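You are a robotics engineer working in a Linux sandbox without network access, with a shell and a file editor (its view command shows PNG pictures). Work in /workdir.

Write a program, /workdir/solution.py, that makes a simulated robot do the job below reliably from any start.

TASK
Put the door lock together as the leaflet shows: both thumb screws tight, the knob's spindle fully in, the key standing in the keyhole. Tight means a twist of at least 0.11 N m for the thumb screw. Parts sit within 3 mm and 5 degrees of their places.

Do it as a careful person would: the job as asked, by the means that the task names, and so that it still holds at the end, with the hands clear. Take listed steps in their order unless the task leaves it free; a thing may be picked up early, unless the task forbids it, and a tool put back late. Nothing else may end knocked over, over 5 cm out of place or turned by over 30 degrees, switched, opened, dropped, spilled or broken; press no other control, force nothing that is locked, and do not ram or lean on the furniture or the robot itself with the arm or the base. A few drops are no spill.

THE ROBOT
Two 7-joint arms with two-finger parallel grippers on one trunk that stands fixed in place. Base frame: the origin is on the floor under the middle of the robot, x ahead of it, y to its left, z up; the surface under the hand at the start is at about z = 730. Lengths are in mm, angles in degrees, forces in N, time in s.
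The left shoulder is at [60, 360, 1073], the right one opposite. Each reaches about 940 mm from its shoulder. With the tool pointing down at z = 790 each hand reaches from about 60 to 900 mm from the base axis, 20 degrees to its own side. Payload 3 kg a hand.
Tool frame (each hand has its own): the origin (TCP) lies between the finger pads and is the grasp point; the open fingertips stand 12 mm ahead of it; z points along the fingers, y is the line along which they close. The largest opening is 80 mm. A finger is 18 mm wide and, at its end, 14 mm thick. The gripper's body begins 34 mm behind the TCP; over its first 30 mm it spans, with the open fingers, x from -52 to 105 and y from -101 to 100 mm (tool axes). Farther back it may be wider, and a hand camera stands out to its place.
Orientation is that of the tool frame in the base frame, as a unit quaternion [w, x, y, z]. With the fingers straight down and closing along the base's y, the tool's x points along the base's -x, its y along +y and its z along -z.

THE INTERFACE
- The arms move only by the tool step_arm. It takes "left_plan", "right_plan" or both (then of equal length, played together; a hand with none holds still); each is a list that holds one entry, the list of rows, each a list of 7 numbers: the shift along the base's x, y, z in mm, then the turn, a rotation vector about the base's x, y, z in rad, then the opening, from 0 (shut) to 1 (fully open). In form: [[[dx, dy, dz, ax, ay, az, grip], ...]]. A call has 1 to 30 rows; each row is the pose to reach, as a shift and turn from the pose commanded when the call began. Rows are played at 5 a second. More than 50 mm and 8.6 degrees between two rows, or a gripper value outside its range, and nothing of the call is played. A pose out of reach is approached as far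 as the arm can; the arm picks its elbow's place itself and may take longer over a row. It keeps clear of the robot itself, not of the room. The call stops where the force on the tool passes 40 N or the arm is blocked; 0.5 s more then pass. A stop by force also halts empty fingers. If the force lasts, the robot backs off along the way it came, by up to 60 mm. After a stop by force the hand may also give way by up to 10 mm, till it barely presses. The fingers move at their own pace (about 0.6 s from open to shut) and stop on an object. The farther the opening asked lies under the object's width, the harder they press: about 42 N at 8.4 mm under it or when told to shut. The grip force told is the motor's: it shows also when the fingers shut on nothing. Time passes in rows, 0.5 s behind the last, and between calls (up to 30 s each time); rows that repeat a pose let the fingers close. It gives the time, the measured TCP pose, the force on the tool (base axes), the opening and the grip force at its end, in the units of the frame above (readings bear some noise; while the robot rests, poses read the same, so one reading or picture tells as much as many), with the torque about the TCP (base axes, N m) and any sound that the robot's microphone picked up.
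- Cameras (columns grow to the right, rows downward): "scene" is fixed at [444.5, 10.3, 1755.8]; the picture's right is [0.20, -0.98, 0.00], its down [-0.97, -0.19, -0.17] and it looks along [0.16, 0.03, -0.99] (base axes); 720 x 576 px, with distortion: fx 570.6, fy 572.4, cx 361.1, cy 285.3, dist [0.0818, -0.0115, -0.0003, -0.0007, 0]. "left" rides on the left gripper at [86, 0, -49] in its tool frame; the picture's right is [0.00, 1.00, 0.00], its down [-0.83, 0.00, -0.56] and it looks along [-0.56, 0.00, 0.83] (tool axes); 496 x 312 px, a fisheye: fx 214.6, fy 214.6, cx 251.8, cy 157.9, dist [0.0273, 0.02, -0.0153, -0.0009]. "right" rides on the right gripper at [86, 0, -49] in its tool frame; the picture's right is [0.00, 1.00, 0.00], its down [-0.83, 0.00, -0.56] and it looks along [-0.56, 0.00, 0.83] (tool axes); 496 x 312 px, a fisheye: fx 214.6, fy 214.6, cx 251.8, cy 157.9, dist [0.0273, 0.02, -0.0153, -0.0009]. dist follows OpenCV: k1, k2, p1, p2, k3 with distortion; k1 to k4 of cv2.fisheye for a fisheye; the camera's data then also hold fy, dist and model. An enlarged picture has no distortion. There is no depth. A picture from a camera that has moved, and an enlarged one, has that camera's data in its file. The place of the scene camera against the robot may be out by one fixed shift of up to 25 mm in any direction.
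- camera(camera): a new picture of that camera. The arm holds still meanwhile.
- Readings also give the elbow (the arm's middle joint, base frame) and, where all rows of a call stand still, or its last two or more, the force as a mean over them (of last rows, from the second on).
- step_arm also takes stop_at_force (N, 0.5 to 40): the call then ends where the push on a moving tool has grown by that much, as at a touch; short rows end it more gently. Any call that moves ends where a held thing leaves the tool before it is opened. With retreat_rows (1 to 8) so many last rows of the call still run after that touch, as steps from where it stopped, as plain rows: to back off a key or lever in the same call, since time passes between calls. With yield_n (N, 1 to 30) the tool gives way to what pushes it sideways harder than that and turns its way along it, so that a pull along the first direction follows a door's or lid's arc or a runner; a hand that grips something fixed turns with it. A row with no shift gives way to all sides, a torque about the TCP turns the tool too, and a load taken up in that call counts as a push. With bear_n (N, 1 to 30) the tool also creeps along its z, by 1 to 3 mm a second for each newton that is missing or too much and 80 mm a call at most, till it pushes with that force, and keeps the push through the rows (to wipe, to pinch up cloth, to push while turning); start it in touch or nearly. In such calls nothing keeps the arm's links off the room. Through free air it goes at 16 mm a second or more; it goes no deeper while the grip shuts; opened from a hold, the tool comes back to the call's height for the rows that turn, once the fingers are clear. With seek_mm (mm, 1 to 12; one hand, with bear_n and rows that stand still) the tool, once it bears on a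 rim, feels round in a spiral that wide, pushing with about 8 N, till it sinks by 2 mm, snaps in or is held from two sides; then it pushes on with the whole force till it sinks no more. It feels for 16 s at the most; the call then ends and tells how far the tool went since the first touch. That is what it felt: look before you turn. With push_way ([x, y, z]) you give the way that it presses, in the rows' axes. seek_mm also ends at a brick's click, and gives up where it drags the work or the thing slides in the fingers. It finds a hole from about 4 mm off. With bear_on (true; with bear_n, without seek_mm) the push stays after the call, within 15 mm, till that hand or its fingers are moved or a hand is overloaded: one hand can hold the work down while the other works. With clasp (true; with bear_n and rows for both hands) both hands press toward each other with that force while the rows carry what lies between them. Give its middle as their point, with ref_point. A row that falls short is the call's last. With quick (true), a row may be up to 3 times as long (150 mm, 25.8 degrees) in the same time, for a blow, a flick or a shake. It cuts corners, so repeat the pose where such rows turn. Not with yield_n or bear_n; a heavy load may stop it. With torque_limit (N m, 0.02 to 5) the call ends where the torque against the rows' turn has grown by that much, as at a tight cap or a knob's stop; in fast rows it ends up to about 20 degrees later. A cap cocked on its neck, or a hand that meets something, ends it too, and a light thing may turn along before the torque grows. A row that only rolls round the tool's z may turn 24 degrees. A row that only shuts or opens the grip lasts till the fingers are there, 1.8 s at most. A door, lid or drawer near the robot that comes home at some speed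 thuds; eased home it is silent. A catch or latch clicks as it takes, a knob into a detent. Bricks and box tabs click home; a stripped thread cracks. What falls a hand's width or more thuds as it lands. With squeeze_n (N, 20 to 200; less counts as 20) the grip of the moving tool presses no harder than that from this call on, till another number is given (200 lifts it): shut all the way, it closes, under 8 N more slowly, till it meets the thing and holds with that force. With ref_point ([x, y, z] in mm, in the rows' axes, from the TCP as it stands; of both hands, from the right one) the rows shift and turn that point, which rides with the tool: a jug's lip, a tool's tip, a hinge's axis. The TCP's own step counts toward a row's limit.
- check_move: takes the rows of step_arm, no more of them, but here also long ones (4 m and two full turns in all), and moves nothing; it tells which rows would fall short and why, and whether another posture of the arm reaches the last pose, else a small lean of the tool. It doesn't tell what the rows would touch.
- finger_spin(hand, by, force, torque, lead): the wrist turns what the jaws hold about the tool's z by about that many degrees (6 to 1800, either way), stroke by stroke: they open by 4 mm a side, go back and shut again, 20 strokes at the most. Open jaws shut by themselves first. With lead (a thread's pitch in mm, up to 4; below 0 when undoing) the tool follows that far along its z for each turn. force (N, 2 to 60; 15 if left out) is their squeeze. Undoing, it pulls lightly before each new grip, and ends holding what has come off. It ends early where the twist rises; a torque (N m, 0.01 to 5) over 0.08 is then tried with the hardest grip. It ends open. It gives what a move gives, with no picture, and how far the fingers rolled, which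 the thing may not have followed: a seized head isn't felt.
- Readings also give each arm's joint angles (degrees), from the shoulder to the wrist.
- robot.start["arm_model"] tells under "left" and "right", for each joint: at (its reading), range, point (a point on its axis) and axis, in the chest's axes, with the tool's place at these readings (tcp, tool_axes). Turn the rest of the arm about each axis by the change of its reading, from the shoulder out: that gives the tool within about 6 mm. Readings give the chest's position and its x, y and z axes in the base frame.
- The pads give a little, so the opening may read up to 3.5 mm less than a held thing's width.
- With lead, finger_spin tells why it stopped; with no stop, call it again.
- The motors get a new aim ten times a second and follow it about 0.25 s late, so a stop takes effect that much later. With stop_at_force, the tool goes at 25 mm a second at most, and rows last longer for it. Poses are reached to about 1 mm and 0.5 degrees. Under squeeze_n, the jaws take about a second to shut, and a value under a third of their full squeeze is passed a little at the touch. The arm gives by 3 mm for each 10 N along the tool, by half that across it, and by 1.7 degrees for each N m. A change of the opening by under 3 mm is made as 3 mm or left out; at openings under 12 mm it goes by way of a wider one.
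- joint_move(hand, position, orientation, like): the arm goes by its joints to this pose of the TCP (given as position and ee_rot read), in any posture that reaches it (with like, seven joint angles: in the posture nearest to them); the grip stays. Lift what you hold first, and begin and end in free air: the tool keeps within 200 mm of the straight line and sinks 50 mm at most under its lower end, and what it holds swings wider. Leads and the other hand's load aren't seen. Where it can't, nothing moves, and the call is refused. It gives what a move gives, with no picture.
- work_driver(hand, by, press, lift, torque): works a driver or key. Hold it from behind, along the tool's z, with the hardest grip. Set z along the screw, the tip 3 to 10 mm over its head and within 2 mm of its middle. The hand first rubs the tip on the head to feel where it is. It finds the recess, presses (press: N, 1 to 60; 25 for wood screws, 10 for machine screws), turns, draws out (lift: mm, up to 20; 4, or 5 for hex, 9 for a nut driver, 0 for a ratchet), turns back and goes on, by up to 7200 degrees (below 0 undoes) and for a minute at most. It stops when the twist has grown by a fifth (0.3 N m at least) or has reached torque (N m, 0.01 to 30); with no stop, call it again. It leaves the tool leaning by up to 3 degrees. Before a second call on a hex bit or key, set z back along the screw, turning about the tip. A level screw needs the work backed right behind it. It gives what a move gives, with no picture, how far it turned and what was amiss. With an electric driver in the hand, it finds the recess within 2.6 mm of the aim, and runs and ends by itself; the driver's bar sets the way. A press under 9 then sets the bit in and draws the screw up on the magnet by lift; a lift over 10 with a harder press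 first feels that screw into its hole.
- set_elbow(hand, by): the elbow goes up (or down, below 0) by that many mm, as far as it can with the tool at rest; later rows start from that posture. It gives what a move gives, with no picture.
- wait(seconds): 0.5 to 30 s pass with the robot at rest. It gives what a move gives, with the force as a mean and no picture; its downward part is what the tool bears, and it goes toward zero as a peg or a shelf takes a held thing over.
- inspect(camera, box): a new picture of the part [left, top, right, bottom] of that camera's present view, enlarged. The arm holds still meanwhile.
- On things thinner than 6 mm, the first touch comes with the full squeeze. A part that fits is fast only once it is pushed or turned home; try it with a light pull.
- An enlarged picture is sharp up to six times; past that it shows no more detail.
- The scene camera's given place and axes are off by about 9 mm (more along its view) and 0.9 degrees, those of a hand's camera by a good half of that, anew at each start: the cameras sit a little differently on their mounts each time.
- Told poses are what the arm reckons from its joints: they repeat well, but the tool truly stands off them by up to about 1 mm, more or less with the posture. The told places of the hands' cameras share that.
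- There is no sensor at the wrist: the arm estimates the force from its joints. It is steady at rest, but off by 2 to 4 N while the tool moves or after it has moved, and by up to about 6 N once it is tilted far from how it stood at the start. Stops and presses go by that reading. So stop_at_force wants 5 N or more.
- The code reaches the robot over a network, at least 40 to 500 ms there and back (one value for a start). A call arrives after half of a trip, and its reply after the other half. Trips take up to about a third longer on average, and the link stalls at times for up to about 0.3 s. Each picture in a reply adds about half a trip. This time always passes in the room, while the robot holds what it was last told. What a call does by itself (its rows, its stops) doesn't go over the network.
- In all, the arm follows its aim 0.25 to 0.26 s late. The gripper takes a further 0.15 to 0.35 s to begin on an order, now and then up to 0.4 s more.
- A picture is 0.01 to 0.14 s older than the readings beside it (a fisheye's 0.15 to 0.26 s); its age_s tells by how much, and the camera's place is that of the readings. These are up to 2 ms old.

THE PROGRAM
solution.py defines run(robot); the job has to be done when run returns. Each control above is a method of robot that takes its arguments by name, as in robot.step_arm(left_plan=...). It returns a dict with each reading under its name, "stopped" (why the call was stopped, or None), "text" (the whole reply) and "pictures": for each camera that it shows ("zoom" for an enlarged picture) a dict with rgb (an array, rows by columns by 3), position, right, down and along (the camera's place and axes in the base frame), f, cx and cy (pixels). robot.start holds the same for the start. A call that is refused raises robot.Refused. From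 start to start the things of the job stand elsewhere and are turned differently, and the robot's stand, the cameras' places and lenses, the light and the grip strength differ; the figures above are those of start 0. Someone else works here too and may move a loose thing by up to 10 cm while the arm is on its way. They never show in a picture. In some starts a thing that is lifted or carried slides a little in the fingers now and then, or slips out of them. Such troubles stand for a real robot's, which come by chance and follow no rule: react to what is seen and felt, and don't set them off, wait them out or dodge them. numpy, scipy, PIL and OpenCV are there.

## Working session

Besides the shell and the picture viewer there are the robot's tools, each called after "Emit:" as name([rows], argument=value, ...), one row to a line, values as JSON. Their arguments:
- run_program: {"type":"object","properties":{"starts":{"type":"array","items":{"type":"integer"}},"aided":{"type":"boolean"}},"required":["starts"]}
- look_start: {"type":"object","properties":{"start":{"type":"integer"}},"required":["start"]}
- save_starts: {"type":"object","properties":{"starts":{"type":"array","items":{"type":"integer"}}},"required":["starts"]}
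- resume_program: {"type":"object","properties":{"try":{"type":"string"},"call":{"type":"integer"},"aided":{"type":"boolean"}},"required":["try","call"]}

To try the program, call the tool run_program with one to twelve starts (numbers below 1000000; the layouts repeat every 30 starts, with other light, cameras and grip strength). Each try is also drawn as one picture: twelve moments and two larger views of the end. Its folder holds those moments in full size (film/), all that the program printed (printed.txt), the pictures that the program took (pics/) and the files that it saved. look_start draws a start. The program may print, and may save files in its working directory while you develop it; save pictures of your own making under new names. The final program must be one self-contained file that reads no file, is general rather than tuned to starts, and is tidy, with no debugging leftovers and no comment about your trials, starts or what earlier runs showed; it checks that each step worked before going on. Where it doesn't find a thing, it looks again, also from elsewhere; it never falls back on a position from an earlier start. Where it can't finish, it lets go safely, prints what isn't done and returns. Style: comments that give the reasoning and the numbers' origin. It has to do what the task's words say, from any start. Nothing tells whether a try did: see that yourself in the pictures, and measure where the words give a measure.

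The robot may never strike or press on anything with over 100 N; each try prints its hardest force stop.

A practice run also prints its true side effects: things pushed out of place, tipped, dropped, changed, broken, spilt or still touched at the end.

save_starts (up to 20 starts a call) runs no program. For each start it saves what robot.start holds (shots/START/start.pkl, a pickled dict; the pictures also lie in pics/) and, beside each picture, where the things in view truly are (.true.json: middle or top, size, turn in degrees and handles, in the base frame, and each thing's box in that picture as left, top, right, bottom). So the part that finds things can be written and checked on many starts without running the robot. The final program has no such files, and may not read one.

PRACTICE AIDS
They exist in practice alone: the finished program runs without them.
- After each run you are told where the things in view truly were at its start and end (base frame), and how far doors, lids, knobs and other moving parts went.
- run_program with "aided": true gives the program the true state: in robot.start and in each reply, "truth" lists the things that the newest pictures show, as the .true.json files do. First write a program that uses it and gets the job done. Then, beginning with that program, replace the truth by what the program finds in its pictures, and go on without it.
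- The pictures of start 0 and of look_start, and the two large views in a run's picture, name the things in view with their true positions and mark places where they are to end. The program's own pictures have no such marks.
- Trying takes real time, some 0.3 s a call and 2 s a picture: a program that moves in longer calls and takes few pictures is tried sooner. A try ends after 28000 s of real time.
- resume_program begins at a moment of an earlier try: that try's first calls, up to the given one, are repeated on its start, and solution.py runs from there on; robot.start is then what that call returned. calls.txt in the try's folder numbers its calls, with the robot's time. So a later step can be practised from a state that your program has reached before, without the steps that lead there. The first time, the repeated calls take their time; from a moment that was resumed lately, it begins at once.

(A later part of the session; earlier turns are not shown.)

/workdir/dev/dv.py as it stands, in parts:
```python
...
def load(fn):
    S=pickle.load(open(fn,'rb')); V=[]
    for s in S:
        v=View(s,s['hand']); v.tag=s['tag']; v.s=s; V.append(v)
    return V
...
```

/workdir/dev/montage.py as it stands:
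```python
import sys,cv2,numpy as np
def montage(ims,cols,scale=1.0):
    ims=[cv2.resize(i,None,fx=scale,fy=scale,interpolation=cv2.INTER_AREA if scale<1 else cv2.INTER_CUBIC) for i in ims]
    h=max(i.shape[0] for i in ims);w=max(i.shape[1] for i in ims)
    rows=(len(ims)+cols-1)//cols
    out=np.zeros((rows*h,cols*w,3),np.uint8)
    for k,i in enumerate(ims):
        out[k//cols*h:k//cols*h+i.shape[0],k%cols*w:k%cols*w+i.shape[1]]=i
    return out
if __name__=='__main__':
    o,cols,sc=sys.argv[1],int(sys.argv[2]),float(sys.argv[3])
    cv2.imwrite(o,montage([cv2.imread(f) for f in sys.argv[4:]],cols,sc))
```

```bash
cd /workdir && cat dev/p3_models.py dev/lib.py dev/base.py dev/e5b.py dev/devcal.py
```

```text
# ----------------------------------------------------------------------------
# The lock's parts, as measured in close pictures (to about 0.1 mm). Each has
# its origin on its underside and its axes along the case's when it is in place.
# ----------------------------------------------------------------------------

FLOOR, RIM = 2.7, 20.5  # top of the case's floor and of its walls
PIVOT, SPRING_PIN, HUB, KEYHOLE = (-18, -13), (12, 12), (-36.05, 15.05), (8, -33)
BOSSES = (60.1, 10.55), (-60.1, -37.05)
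GUIDE_PINS = (-8, 16.6), (-15, 34.5), (-15, 47.7), (-33.5, 31.6), (-58.7, 41.1)


def stadium(r, x, y0, y1):
    a = np.linspace(0, np.pi, 9)
    return np.r_[np.c_[x + r * np.cos(a), y1 + r * np.sin(a)], np.c_[x - r * np.cos(a), y0 - r * np.sin(a)]]


def keyhole(x, y):
    a = np.linspace(-2.55, 2.55, 13)
    return np.r_[np.c_[x - 3.8 * np.sin(a), y + 3.8 * np.cos(a)], [(x - 2.1, y - 13.2), (x + 2.1, y - 13.2)]]


CASE = Shape(grey=[
    prism([(76, -55), (76, -27.7), (73.2, -27.7), (73.2, -52.2), (-73.2, -52.2), (-73.2, 52.2), (73.2, 52.2),
           (73.2, 45.8), (76, 45.8), (76, 55), (-76, 55), (-76, -55)], 0, RIM),
    box(73.2, 76, 1.7, 22.4, 0, RIM), box(-74, 76, -53, 53, 0, FLOOR),
    *(lathe([(5.5, FLOOR), (5.5, 20.35)], *at, bore=2.5) for at in BOSSES),
    *(lathe([(2.6, FLOOR), (2.6, 21.25), (1.6, 24.25)], *at, n=14) for at in (PIVOT, SPRING_PIN)),
    *(lathe([(2, FLOOR), (2, 10.8), (1, 13.8)], *at, n=14) for at in GUIDE_PINS),
    lathe([(11.8, FLOOR), (11.8, 6.15)], *HUB, bore=9.55, n=24),
    lathe([(5.35, FLOOR), (5.35, 5.75)], *KEYHOLE, bore=3.7)])

DEAD_BOLT = Shape(
    brass=[box(22.2, 60, -13.7, 13.7, 0, 14.8), box(38, 44.1, -18, -13.7, 0, 11.9)],
    grey=[prism(rect(-58, 22.2, -10, 10), 0, 2.85, rect(-49.4, -32, -3.3, 3.3)),
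          lathe([(2.4, 2.85), (2.4, 11.55), (1.4, 14.55)], n=14)])

LEVER = Shape(brass=[prism(
    [(-6.9, 5.9), (30.3, 10.9), (60, 10.9), (60, -10.9), (36, -10.9), (24, -4.9), (12.2, -7.4), (-6.9, -4.9)],
    0, 2.85, circle(3.2, n=16),
    [(42.5, -3.35), (50.5, -3.35), (50.5, -6.6), (55.25, -6.6), (55.25, 6.6), (50.5, 6.6), (50.5, 3.35), (42.5, 3.35)])])

LATCH_BOLT = Shape(
    brass=[placed(pose(roll=90), prism([(0, 0), (36.2, 0), (36.2, 2.3), (25.1, 14.4), (0, 14.4)], -11, 11)),
           box(14.9, 19.8, -14.9, -11, 0, 11.5)],
    grey=[prism([(-108, 10.9), (-108, -6.7), (-101.3, -6.7), (-101.3, 3.3), (0, 3.3), (0, 10.9)], 0, 8.6)])

FOLLOWER = Shape(brass=[
    prism(circle(8.9, n=24), 0, 16.7, rect(-4.67, 4.67, -4.67, 4.67)),
    placed(pose(yaw=23.2), prism(np.r_[stadium(2.5, 0, 0, 18.3)[:9], [(-2.5, 7.9), (2.5, 7.9)]], 4.25, 10))])

SPRING = Shape(grey=[
    lathe([(5.75, 0.5), (5.75, 14.1)], bore=4.1),
    rod((-3.4, -4.7, 1.5), (-23.65, 0.7, 1.5), 0.85), rod((5.7, 3, 2.9), (37.8, 16, 2.9), 0.85)])

COVER = Shape(
    brass=[prism(rect(-73, 73, -51.9, 51.9), 3, 3.05, rect(-72.25, 72.25, -51.15, 51.15)),
           lathe([(16.1, 3), (16.1, 3.7), (13, 5.27), (12.6, 5.3), (12.6, 11.4), (11.6, 13.8)], *HUB, bore=6.4, n=24),
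           prism(stadium(7.5, 8, -43, -32.1), 3, 3.25, keyhole(*KEYHOLE))],
    grey=[prism(rect(-75.8, 75.8, -54.8, 54.8), 0, 3, *(circle(3.25, *at, 14) for at in (PIVOT, SPRING_PIN)),
                *(circle(3, *at, 14) for at in BOSSES))])

SCREW = Shape(brass=[lathe([(1.6, 0), (2.4, 1), (2.4, 10)], n=14), lathe([(7.9, 10), (7.9, 19), (7.1, 20)])])

KNOB = Shape(
    brass=[lathe([(11, 28.5), (11, 31), (8.9, 32.7), (7.7, 40), (11, 42), (17.2, 45), (20.3, 49), (22.4, 53),
                  (23.1, 57), (22.4, 61), (20.7, 65), (17.5, 68), (13.2, 71), (3, 73.6)], n=24)],
    grey=[box(-4, 4, -4, 4, 0, 28.5)])

KEY = Shape(grey=[
    lathe([(3, 0), (3, 43.3), (4.5, 44.5), (4.5, 46), (3, 47.2), (3, 50.5)], n=14),
    box(-1.5, 1.5, -12, -2.5, 5, 15),
    placed(pose(z=63.1, pitch=90), prism(circle(13.2), -1.8, 1.8, circle(8.2)))])

# What else stands on the table.
LEVER_HOLDER = Shape(wood=[box(-85, 85, -45, 45, 0, 8), *(box(x - 4, x + 4, -33, 30, 8, 20) for x in (-55, 0, 55))])
COVER_HOLDER = Shape(wood=[box(-60, 60, -40, 40, 0, 6), *(box(x - 4, x + 4, -35, 35, 6, 18) for x in (-45, 45))])
SCREW_HOLDER = Shape(wood=[prism(rect(-100, 100, -30, 30), 0, 36, circle(6.5, 75), keyhole(15, 0))])
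LEAFLET = Shape(grey=[placed(pose(roll=90), prism([(0, 0), (193, 0), (96, 265)], -210, 210))])


import sys,pickle,glob,json,time,types
sys.path.insert(0,'/workdir/dev')
import os
for f in ('p1_geom','p2_view','p3_models','p4_arm','p5_plan','p6_find','p7_job'):
    if os.path.exists(f'/workdir/dev/{f}.py'): exec(compile(open(f'/workdir/dev/{f}.py').read(),f,'exec'))
from montage import montage
np.set_printoptions(precision=2,suppress=True,linewidth=200)
def pics(d,pat='*_zoom.json'):
    out=[]
    for f in sorted(glob.glob(d+'/pics/'+pat)):
        p=json.load(open(f)); p['rgb']=cv2.imread(f[:-4]+'png')[:,:,::-1].copy(); p['file']=f; out.append(p)
    return out
def fakearm(n): return types.SimpleNamespace(name=n,mounting=np.eye(4))
def survey(n,wide=False):
    d=[d for k in ('009','011','012','013') for d in glob.glob(f'/workdir/runs/{k}_start{n}')][0]
    A=[fakearm('left'),fakearm('right')]
    V=[View(p,A[i//10]) for i,p in enumerate(pics(d)) if wide or p['f']>500]
    if os.path.exists(f'/workdir/dev/cal/{n}.pkl'):
        for a,x in zip(A,pickle.load(open(f'/workdir/dev/cal/{n}.pkl','rb'))): a.mounting=nudge(x)
    for a in A: a.wood=np.median(np.vstack([hues(v.tone[::8,::8]).reshape(-1,2) for v in V if v.arm is a]),0)
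    return V
def truth(n):
    out={}
    for c in ('scene','left','right'):
        for x in json.load(open(f'/workdir/shots/{n}/pics/000_{c}.true.json'))['things']: out[(x['name'],tuple(x['centre']))]=x
    return list(out.values())
def draw(v,items,scale=2,label=None,crop=False,dots=True):
    im=cv2.resize(v.rgb[:,:,::-1],None,fx=scale,fy=scale,interpolation=cv2.INTER_CUBIC); U=[]
    for k,(shape,T) in enumerate(items):
        p,d=v.samples(shape,T,[x for j,x in enumerate(items) if j!=k],spacing=4)
        uv=v.pixels(apply(inv(v.camera)@T,p)); U.append(uv)
        for p in uv if dots else []: cv2.circle(im,tuple(np.int32(((p+0.5)*scale-0.5)*16)),10,[(255,0,0),(0,0,255),(0,200,0),(255,0,255)][k%4],-1,cv2.LINE_AA,4)
    if crop and len(U[0]):
        lo=np.maximum(U[0].min(0)-15,0)*scale; hi=(U[0].max(0)+15)*scale; im=im[int(lo[1]):int(hi[1]),int(lo[0]):int(hi[0])].copy()
    if label is not None: cv2.putText(im,str(label),(5,20),0,0.6,(255,0,0),2)
    return im
import numpy as np, cv2, time, pickle, os
from scipy.spatial.transform import Rotation as Rot
def quat_R(q): return Rot.from_quat([q[1],q[2],q[3],q[0]]).as_matrix()
def R_quat(R):
    q=Rot.from_matrix(R).as_quat(); return [q[3],q[0],q[1],q[2]]
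def Rz(d): return Rot.from_euler('z',d,degrees=True).as_matrix()
def Ry(d): return Rot.from_euler('y',d,degrees=True).as_matrix()
def Rx(d): return Rot.from_euler('x',d,degrees=True).as_matrix()
DOWN=np.diag([-1.,1,-1])
CAM=np.array([86.,0,-49])
class Bot:
    def __init__(s,robot):
        s.r=robot; s.last=dict(robot.start); s.grip={'left':1.,'right':1.}; s.n=0
    def call(s,name,**kw):
        t=time.time(); r=getattr(s.r,name)(**kw)
        s.last.update({k:v for k,v in r.items()})
        return r
    def pose(s,h): return np.array(s.last[h+'_position'],float),quat_R(s.last[h+'_ee_rot'])
    def move(s,h,p,R,grip=None,step=45,dstep=8,hold=1,**kw):
        p0,R0=s.pose(h)
        if grip is not None: s.grip[h]=grip
        d=np.array(p,float)-p0; rv=Rot.from_matrix(R@R0.T).as_rotvec()
        n=max(1,int(np.ceil(max(np.linalg.norm(d)/step,np.degrees(np.linalg.norm(rv))/dstep))))
        rows=[[*(d*k/n),*(rv*k/n),s.grip[h]] for k in range(1,n+1)]
        rows+= [rows[-1]]*hold
        rows=[[float(x) for x in r] for r in rows]
        return s.call('step_arm',**{h+'_plan':[rows[:30]]},**kw)
    def fish(s,h):
        return s.r.start['pictures'][h]
    def campose(s,h):
        p,R=s.pose(h)
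        A=np.array([[0,1,0],[-0.8268,0,-0.5625],[-0.5625,0,0.8268]]).T
        return p+R@CAM,R@A
    def zoom(s,h,P,rad,tag=None):
        c,A=s.campose(h); q=A.T@(np.array(P,float)-c)
        return s.window(h,q[:2]/q[2],rad*np.linalg.norm(q)/q[2]**2,tag)
    def window(s,h,mid,half,tag=None):
        k=s.fish(h)
        def px(n):
            r=np.linalg.norm(n,axis=-1,keepdims=True)+1e-9; t=np.arctan(r); d=k['dist']
            td=t*(1+d[0]*t**2+d[1]*t**4+d[2]*t**6+d[3]*t**8)
            return n/r*td*[k['f'],k['fy']]+[k['cx'],k['cy']]
        e=px(mid+half*np.array([[-1,0],[1,0],[0,-1],[0,1.]]))
        box=[max(0,e[0,0]),max(0,e[2,1]),min(496,e[1,0]),min(312,e[3,1])]
        z=s.r.inspect(camera=h,box=[int(round(v)) for v in box])['pictures']['zoom']
        z=dict(z); z['hand']=h; z['tcp'],z['R']=s.pose(h); z['tag']=tag; z['width']=s.last[h+'_grip_width']; z['q']=s.last[h+'_joint angles']
        if not hasattr(s,'shots'): s.shots=[]
        s.shots.append(z); return z
    def reach(s,h,p,R):
        p0,R0=s.pose(h)
        row=[*(np.array(p)-p0),*Rot.from_matrix(R@R0.T).as_rotvec(),1]
        return 'every row' in s.r.check_move(**{h+'_plan':[[[float(x) for x in row]]]})['text']
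    def save(s,name='shots.pkl'): pickle.dump(s.shots,open(name,'wb'))
def run(robot):
    b=Bot(robot)
    def rows(h,rr,**kw): return b.call('step_arm',**{h+'_plan':[[[float(v) for v in x] for x in rr]]},**kw)
    b.move('right',[500,-450,1050],DOWN); b.move('left',[500,450,1050],DOWN)
    for h,s in (('left',1),('right',-1)):
        b.move(h,[550,s*430,1050],Rz(-s*90)@DOWN)
        R=Ry(-34.2)@Rz(180)@DOWN
        for y in (420,140):
            r=b.move(h,np.array([650,s*y,1130])-R@CAM,R,hold=2)
            if r['stopped']: print(r['text'])
            b.window(h,np.array([0,-0.2]),0.62,'wide')
            for u in (-.3,.3):
                for v in (-.5,.1): b.window(h,np.array([u,v]),0.33,'quarter')
        if h=='left': b.move(h,[500,450,1050],Rz(-90)@DOWN)
exec(open('/workdir/dev/lib.py').read())
from scipy.optimize import least_squares
SH={'lock case':(CASE,0),'dead bolt':(DEAD_BOLT,0),'latch bolt':(LATCH_BOLT,0),'lock lever':(LEVER,20),'screw holder':(SCREW_HOLDER,0),'thumb screw':(SCREW,27),'latch spring':(SPRING,0),'square-holed follower':(FOLLOWER,0)}
def truepose(t,sh,z): return pose(*t['centre'][:2],730+z,t['yaw'])@pose(*-sh.middle[:2])
if __name__=='__main__':
  for n in map(int,sys.argv[1:]):
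    V=survey(n); TR=truth(n); out=[]
    for h in (0,1):
        arm=V[8*h].arm
        for it in range(2):
            obs=[]
            for st in (V[8*h:8*h+4],V[8*h+4:8*h+8]):
                for t in TR:
                    if t['name'] not in SH: continue
                    sh,z=SH[t['name']]; T=truepose(t,sh,z)
                    if abs(t['centre'][1]-st[0].told[1,3])>215: continue
                    s=4 if it==0 else 1
                    f=measure(sh,T,st,(s,s,0.01,.01,.01,1))
                    if f.support>0.45: obs.append((st[0].told,apply(inv(st[0].camera),apply(f.T,sh.middle)),apply(T,sh.middle)))
            def res(x):
                r=[]
                for told,a,P in obs:
                    b=apply(inv(told@nudge(x)),P); r+=list((a[:2]/a[2]-b[:2]/b[2])*400/0.5)
                return np.r_[r,x/[3,3,4,.3,.3,.3]]
            x=least_squares(res,np.zeros(6),loss='soft_l1').x; arm.mounting=nudge(x)
        out.append(x); print(n,h,len(obs),x,np.median(np.abs(res(x)[:-6])).round(2)/2,flush=True)
    pickle.dump(out,open(f'/workdir/dev/cal/{n}.pkl','wb'))
```

View /workdir/start0/pics/000_scene.png

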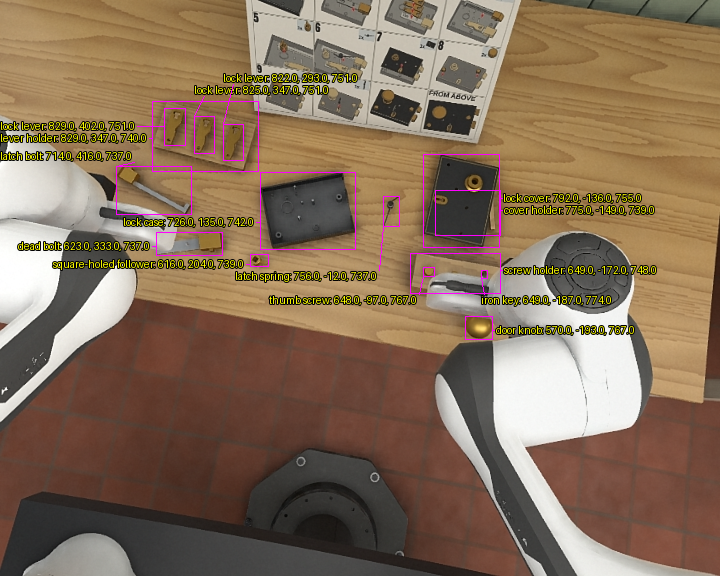

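```bash
cd /workdir && ls out | head -80; python3 -c "
import json
for x in json.load(open('shots/0/pics/000_scene.true.json'))['things']: print(x)
"; cat dev/mk.sh dev/montage.py
```

```text
a.png
b.png
l0.png
l1.png
l2.png
m0.png
m1.png
m2.png
{'name': 'lock case', 'centre': [726.0, 135.0, 742.0], 'size': [152.0, 110.0, 24.0], 'yaw': -68.0, 'tilt': 0, 'foot_top_z': [730.0, 754.0], 'box': [260, 172, 355, 249]}
{'name': 'dead bolt', 'centre': [623.0, 333.0, 737.0], 'size': [118.0, 32.0, 15.0], 'yaw': -72.0, 'tilt': 0, 'foot_top_z': [730.0, 745.0], 'box': [156, 232, 222, 255]}
{'name': 'latch bolt', 'centre': [714.0, 416.0, 737.0], 'size': [144.0, 26.0, 15.0], 'yaw': 72.0, 'tilt': 0, 'foot_top_z': [730.0, 745.0], 'box': [116, 166, 191, 214]}
{'name': 'square-holed follower', 'centre': [616.0, 204.0, 739.0], 'size': [19.0, 28.0, 17.0], 'yaw': 152.0, 'tilt': 0, 'foot_top_z': [730.0, 747.0], 'box': [250, 254, 268, 266]}
{'name': 'latch spring', 'centre': [756.0, -12.0, 737.0], 'size': [62.0, 24.0, 14.0], 'yaw': 150.0, 'tilt': 0, 'foot_top_z': [730.0, 744.0], 'box': [383, 196, 399, 226]}
{'name': 'lock lever', 'centre': [829.0, 402.0, 751.0], 'size': [67.0, 22.0, 3.0], 'yaw': -4.0, 'tilt': 0, 'foot_top_z': [750.0, 753.0], 'box': [164, 108, 185, 145]}
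{'name': 'lock lever', 'centre': [825.0, 347.0, 751.0], 'size': [67.0, 22.0, 3.0], 'yaw': -4.0, 'tilt': 0, 'foot_top_z': [750.0, 753.0], 'box': [194, 116, 214, 153]}
{'name': 'lock lever', 'centre': [822.0, 293.0, 751.0], 'size': [67.0, 22.0, 3.0], 'yaw': -4.0, 'tilt': 0, 'foot_top_z': [750.0, 753.0], 'box': [223, 124, 243, 160]}
{'name': 'lock cover', 'centre': [792.0, -136.0, 755.0], 'size': [152.0, 110.0, 14.0], 'yaw': 177.0, 'tilt': 0, 'foot_top_z': [748.0, 761.0], 'box': [423, 154, 499, 247]}
{'name': 'door knob', 'centre': [570.0, -193.0, 767.0], 'size': [46.0, 46.0, 74.0], 'yaw': -126.0, 'tilt': 0, 'foot_top_z': [730.0, 803.0], 'box': [465, 316, 492, 339]}
{'name': 'iron key', 'centre': [649.0, -187.0, 774.0], 'size': [9.0, 27.0, 76.0], 'yaw': -90.0, 'tilt': 0, 'foot_top_z': [736.0, 812.0], 'box': [481, 270, 487, 278]}
{'name': 'thumb screw', 'centre': [648.0, -97.0, 767.0], 'size': [16.0, 16.0, 20.0], 'yaw': -90.0, 'tilt': 0, 'foot_top_z': [757.0, 777.0], 'box': [423, 267, 434, 276]}
{'name': 'thumb screw', 'centre': [648.0, -142.0, 767.0], 'size': [16.0, 16.0, 20.0], 'yaw': -90.0, 'tilt': 0, 'foot_top_z': [757.0, 777.0]}
{'name': 'screw holder', 'centre': [649.0, -172.0, 748.0], 'size': [200.0, 60.0, 36.0], 'yaw': -90.0, 'tilt': 0, 'foot_top_z': [730.0, 766.0], 'box': [410, 253, 500, 293]}
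{'name': 'cover holder', 'centre': [775.0, -149.0, 739.0], 'size': [120.0, 80.0, 18.0], 'yaw': -78.0, 'tilt': 0, 'foot_top_z': [730.0, 748.0], 'box': [435, 190, 500, 235]}
{'name': 'lever holder', 'centre': [829.0, 347.0, 740.0], 'size': [170.0, 90.0, 20.0], 'yaw': -94.0, 'tilt': 0, 'foot_top_z': [730.0, 750.0], 'box': [152, 101, 258, 171]}
#!/bin/bash
cd /workdir; cat "$@" > solution.py; python3 -c "import ast;ast.parse(open('solution.py').read())"
import sys,cv2,numpy as np
def montage(ims,cols,scale=1.0):
    ims=[cv2.resize(i,None,fx=scale,fy=scale,interpolation=cv2.INTER_AREA if scale<1 else cv2.INTER_CUBIC) for i in ims]
    h=max(i.shape[0] for i in ims);w=max(i.shape[1] for i in ims)
    rows=(len(ims)+cols-1)//cols
    out=np.zeros((rows*h,cols*w,3),np.uint8)
    for k,i in enumerate(ims):
        out[k//cols*h:k//cols*h+i.shape[0],k%cols*w:k%cols*w+i.shape[1]]=i
    return out
if __name__=='__main__':
    o,cols,sc=sys.argv[1],int(sys.argv[2]),float(sys.argv[3])
    cv2.imwrite(o,montage([cv2.imread(f) for f in sys.argv[4:]],cols,sc))
```

View /workdir/out/l1.png

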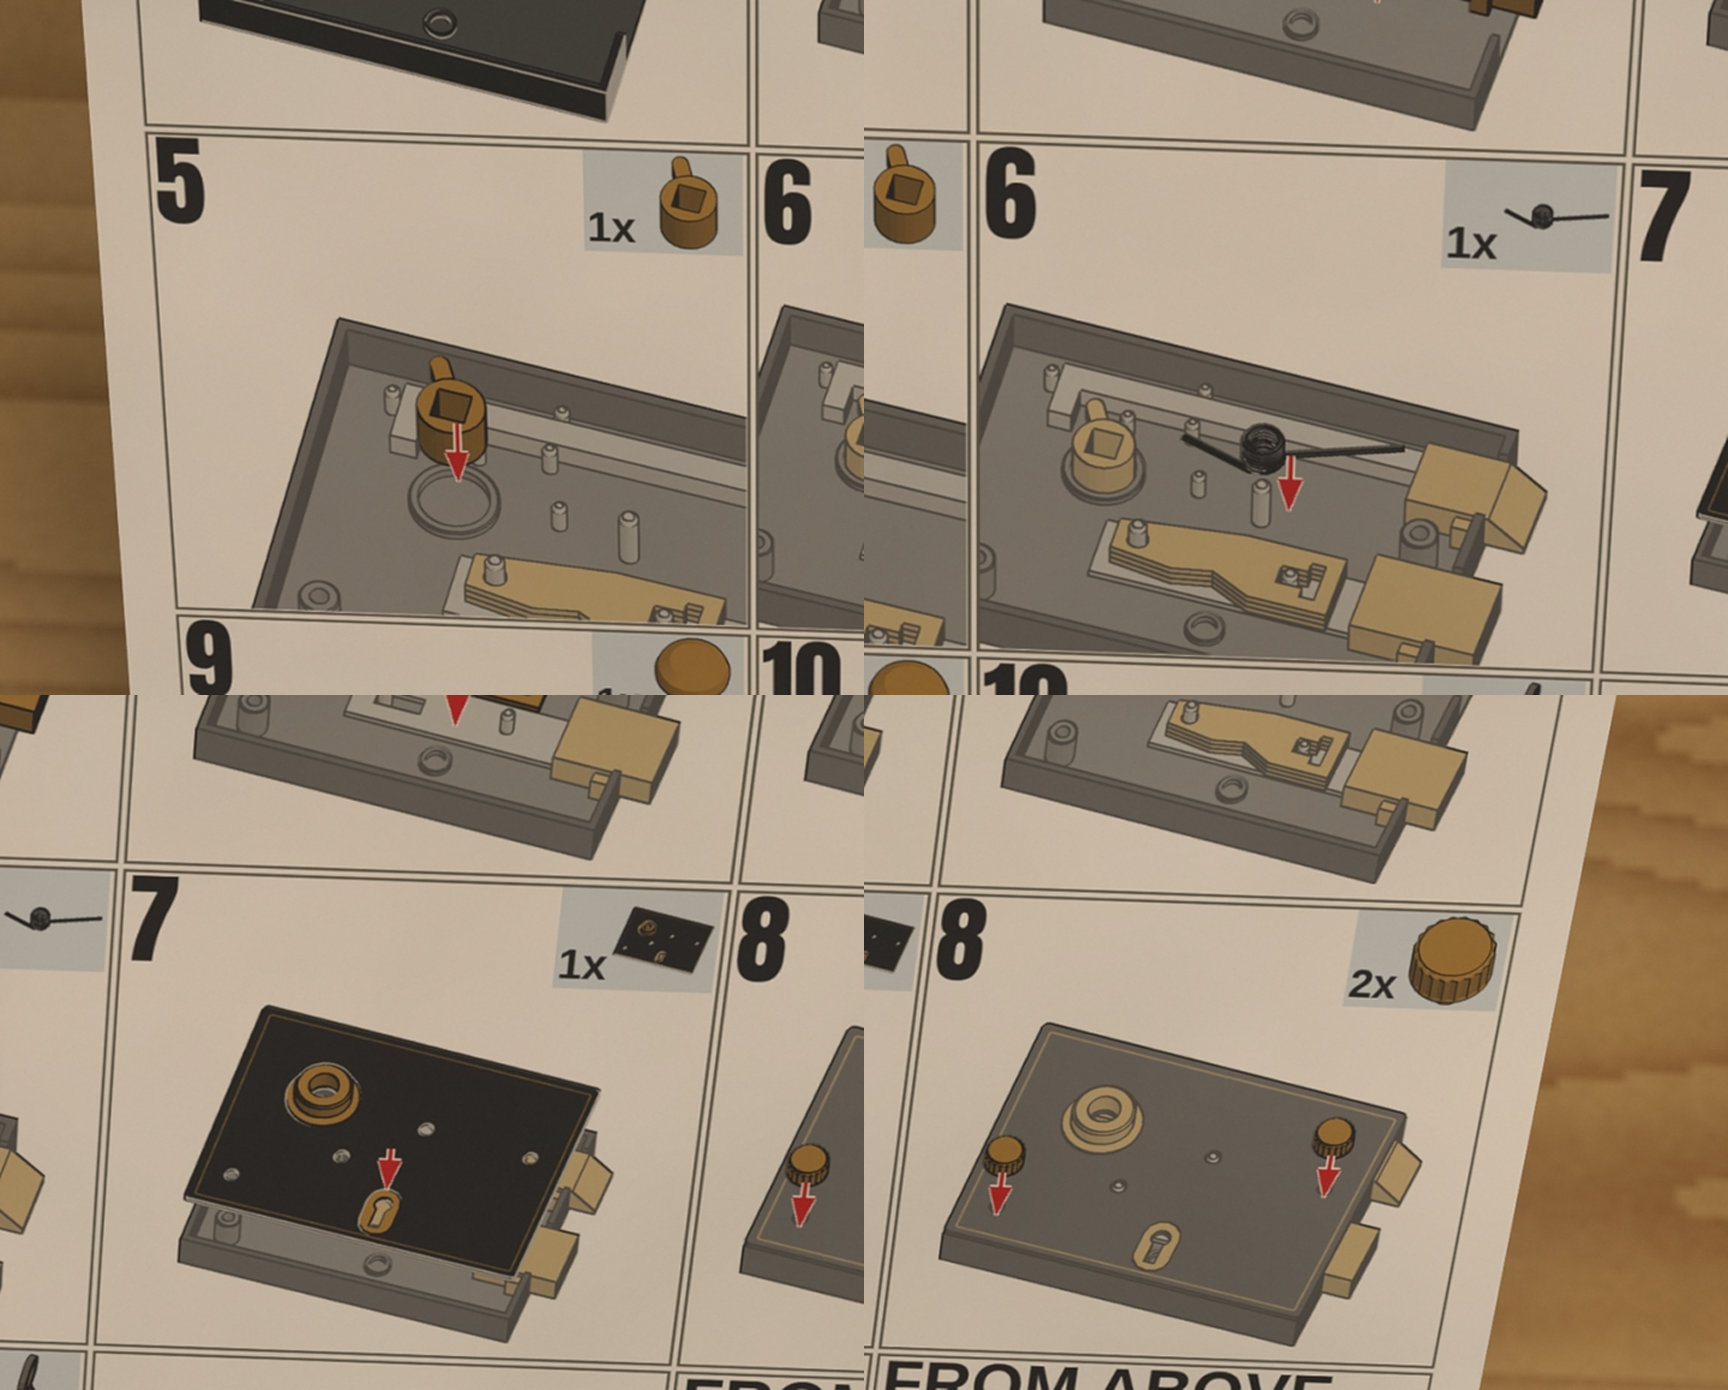

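View /workdir/out/l0.png

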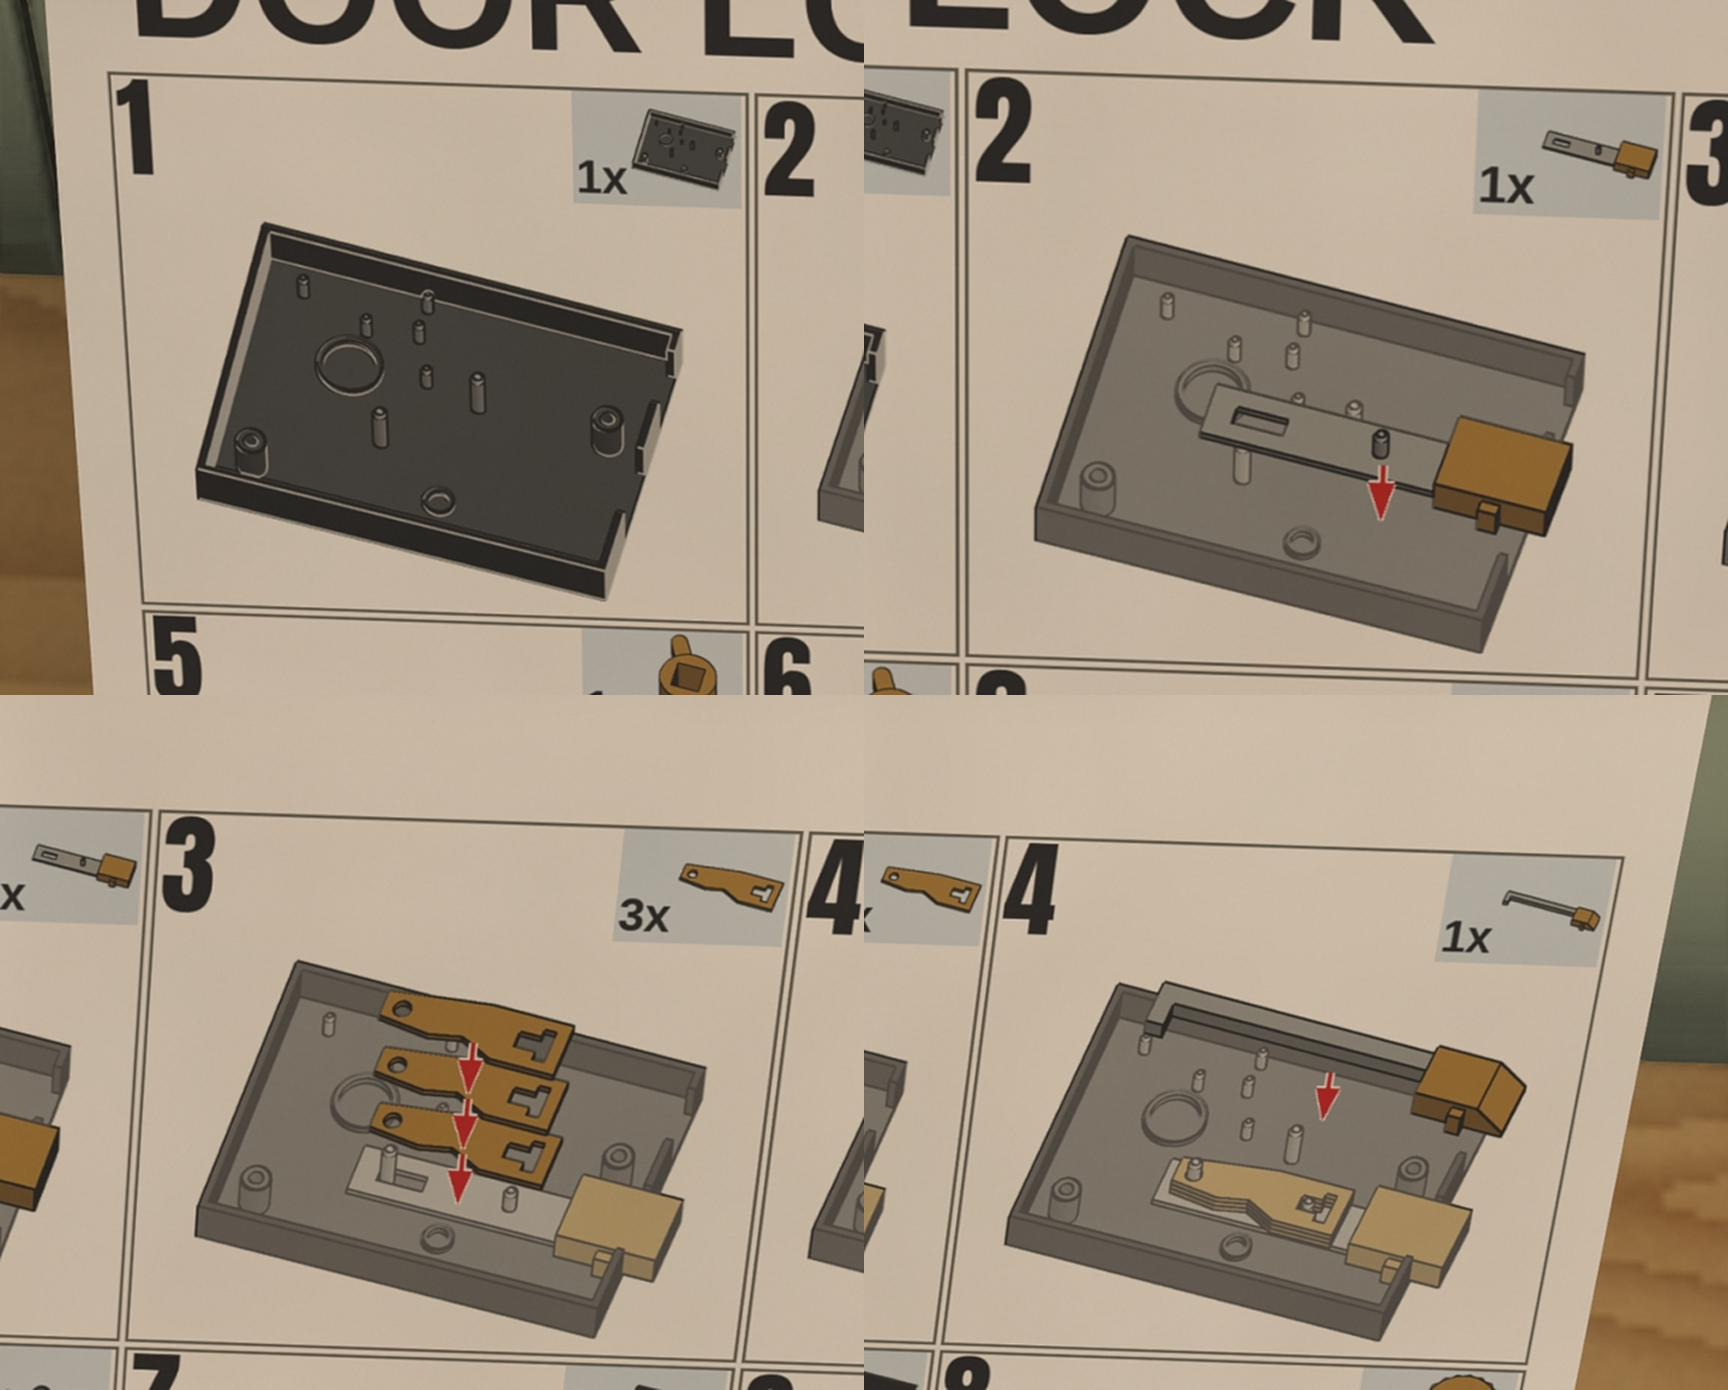

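```bash
cd /workdir && python3 - <<'E'
import pickle,numpy as np
s=pickle.load(open('shots/0/start.pkl','rb'))
print(s.keys())
print(s['arm_model'])
E
cat runs/010_start0/calls.txt | head -30; ls runs/010_start0
```

```text
dict_keys(['stopped', 'text', 't', 'left_position', 'left_ee_rot', 'left_contact_force', 'left_torque', 'left_grip_width', 'left_gripper_force', 'left_joint angles', 'left_elbow', 'right_position', 'right_ee_rot', 'right_contact_force', 'right_torque', 'right_grip_width', 'right_gripper_force', 'right_joint angles', 'right_elbow', 'chest position', 'chest axes', 'pictures', 'arm_model'])
{'left': {'at': [1.34, -0.5, -0.34, 130.39, -0.03, 50.1, 0.98], 'range': [[-164.0, 164.0], [-99.0, 99.0], [-164.0, 164.0], [6.0, 174.0], [-164.0, 164.0], [-33.0, 179.0], [-209.0, 119.0]], 'point': [[60.0, 360.0, 0.0], [60.0, 360.0, 0.0], [57.3, 360.1, 316.0], [139.7, 358.6, 316.7], [487.2, 352.6, 133.7], [487.2, 352.6, 133.7], [575.2, 351.0, 26.7]], 'axis': [[0.0, 0.0, -1.0], [0.0234, 0.9997, 0.0], [0.0087, -0.0002, -1.0], [0.0174, 0.9999, -0.0001], [-0.7671, 0.0134, 0.6414], [0.0177, 0.9998, 0.0003], [-0.0001, -0.0003, 1.0]], 'slides': [False, False, False, False, False, False, False], 'tcp': [575.2, 351.1, -73.3], 'tool_axes': [[-1.0, 0.0006, -0.0001], [0.0006, 1.0, 0.0003], [0.0001, 0.0003, -1.0]]}, 'right': {'at': [15.75, 2.26, 4.81, 125.25, -0.22, 52.5, 20.7], 'range': [[-164.0, 164.0], [-99.0, 99.0], [-164.0, 164.0], [6.0, 174.0], [-164.0, 164.0], [-33.0, 179.0], [-209.0, 119.0]], 'point': [[60.0, -360.0, 0.0], [60.0, -360.0, 0.0], [72.0, -356.6, 315.8], [149.2, -327.7, 312.5], [481.3, -202.5, 144.2], [481.3, -202.5, 144.2], [563.6, -171.4, 37.2]], 'axis': [[0.0, 0.0, 1.0], [-0.2715, 0.9624, 0.0], [0.038, 0.0107, 0.9992], [-0.3512, 0.9363, 0.0033], [0.7421, 0.2805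, -0.6088], [-0.3533, 0.9355, 0.0003], [-0.0001, 0.0003, -1.0]], 'slides': [False, False, False, False, False, False, False], 'tcp': [563.6, -171.4, -62.8], 'tool_axes': [[-1.0, 0.0001, 0.0001], [0.0001, 1.0, 0.0003], [-0.0001, 0.0003, -1.0]]}}
1 2.2 s step_arm
2 2.3 s camera
3 2.5 s camera
4 3.4 s step_arm
5 3.5 s camera
6 4.4 s step_arm
7 4.5 s camera
8 5.5 s step_arm
9 5.7 s camera
10 6.5 s step_arm
11 6.7 s camera
12 7.6 s step_arm
13 7.7 s camera
14 8.7 s step_arm
15 8.8 s camera
16 9.7 s step_arm
17 9.8 s camera
18 10.7 s step_arm
19 10.8 s camera
20 11.8 s step_arm
21 12.0 s camera
22 12.9 s step_arm
23 13.0 s camera
24 13.9 s step_arm
25 14.0 s camera
26 14.9 s step_arm
27 15.0 s camera
28 15.9 s step_arm
29 16.0 s camera
30 16.9 s step_arm
calls.txt
film
film.png
pics
printed.txt
solution.py
```

```bash
cd /workdir
cat dev/e6.py; python3 - <<'E'
exec(open('/workdir/dev/lib.py').read())
S=pickle.load(open('dev/fing0.pkl','rb'))
for i,s in enumerate(S): print(i,s['tag'],s['hand'],s['width'],round(s['f']),round(s['cx']),round(s['cy']))
ims=[S[i]['rgb'][:,:,::-1] for i in (2,5,8,11,14,17)]
cv2.imwrite('out/a.png',montage(ims,3,1.2))
E
```

```text
def run(robot):
    b=Bot(robot)
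    def rows(h,rr,**kw): return b.call('step_arm',**{h+'_plan':[[[float(v) for v in x] for x in rr]]},**kw)
    h='right'; b.move(h,[640,0,900],Rz(20)@DOWN,hold=3)
    def cam():
        z=robot.camera(camera=h)['pictures'][h]; return z['position'],np.array([z['right'],z['down'],z['along']]).T
    p0,A0=cam()
    def series(name,steps,n=1,**kw):
        out=[];acc=np.zeros(6); p0,A0=cam()
        for d in steps:
            d=np.array(d,float); r=rows(h,[[*d,1]]*n,**kw); acc+=d; p,A=cam()
            out.append([*acc[:2],*(p-p0)[:2],np.degrees(acc[5]),np.degrees(Rot.from_matrix(A@A0.T).as_rotvec())[2]])
        out=np.array(out); print(name)
        for row in out.T: 
            if np.abs(row).max()>0.03: print(' '.join('%.2f'%v for v in row))
    S=[[.15,.2,0,0,0,0]]*16+[[-.15,-.2,0,0,0,0]]*12
    series('plain',S)
    series('force',S[6:22],stop_at_force=10)
    series('yaw',[[0,0,0,0,0,0.001]]*8)
    series('with turn',[[.15,.2,0,0,0,0.01*(-1)**k] for k in range(12)])
    series('yield',S[:10],yield_n=20)
0 fing right 79.9 1169 244 535
1 fing right 79.9 371 247 282
2 own left 32.2 416 250 63
3 fing right 79.9 1155 247 531
4 fing right 79.9 371 247 282
5 own left 0.0 546 244 -23
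6 fing right 79.9 1169 244 535
7 fing right 79.9 371 247 282
8 own left 32.0 419 246 61
9 fing right 79.9 1169 244 535
10 fing right 79.9 371 247 282
11 own left 72.0 316 247 128
12 fing right 79.9 1155 247 531
13 fing right 79.9 371 247 282
14 own left 72.0 317 249 125
15 fing right 79.9 1169 244 535
16 fing right 79.9 371 247 282
17 own left 32.0 416 250 63
18 None left 20.0 702 245 319
19 None left 20.0 701 245 320
20 None left 20.0 702 245 319
21 None left 20.0 702 245 319
22 None left 20.0 702 245 319
23 None left 20.0 702 245 319
24 None left 20.0 697 247 316
25 None left 20.0 640 247 277
26 None left 20.0 697 247 316
27 None left 20.0 689 249 325
28 None left 20.0 694 247 326
29 wall left 20.0 365 246 103
30 wall left 2.9 363 244 104
31 wall left 2.9 170 247 230
32 wall left 2.9 169 246 232
```

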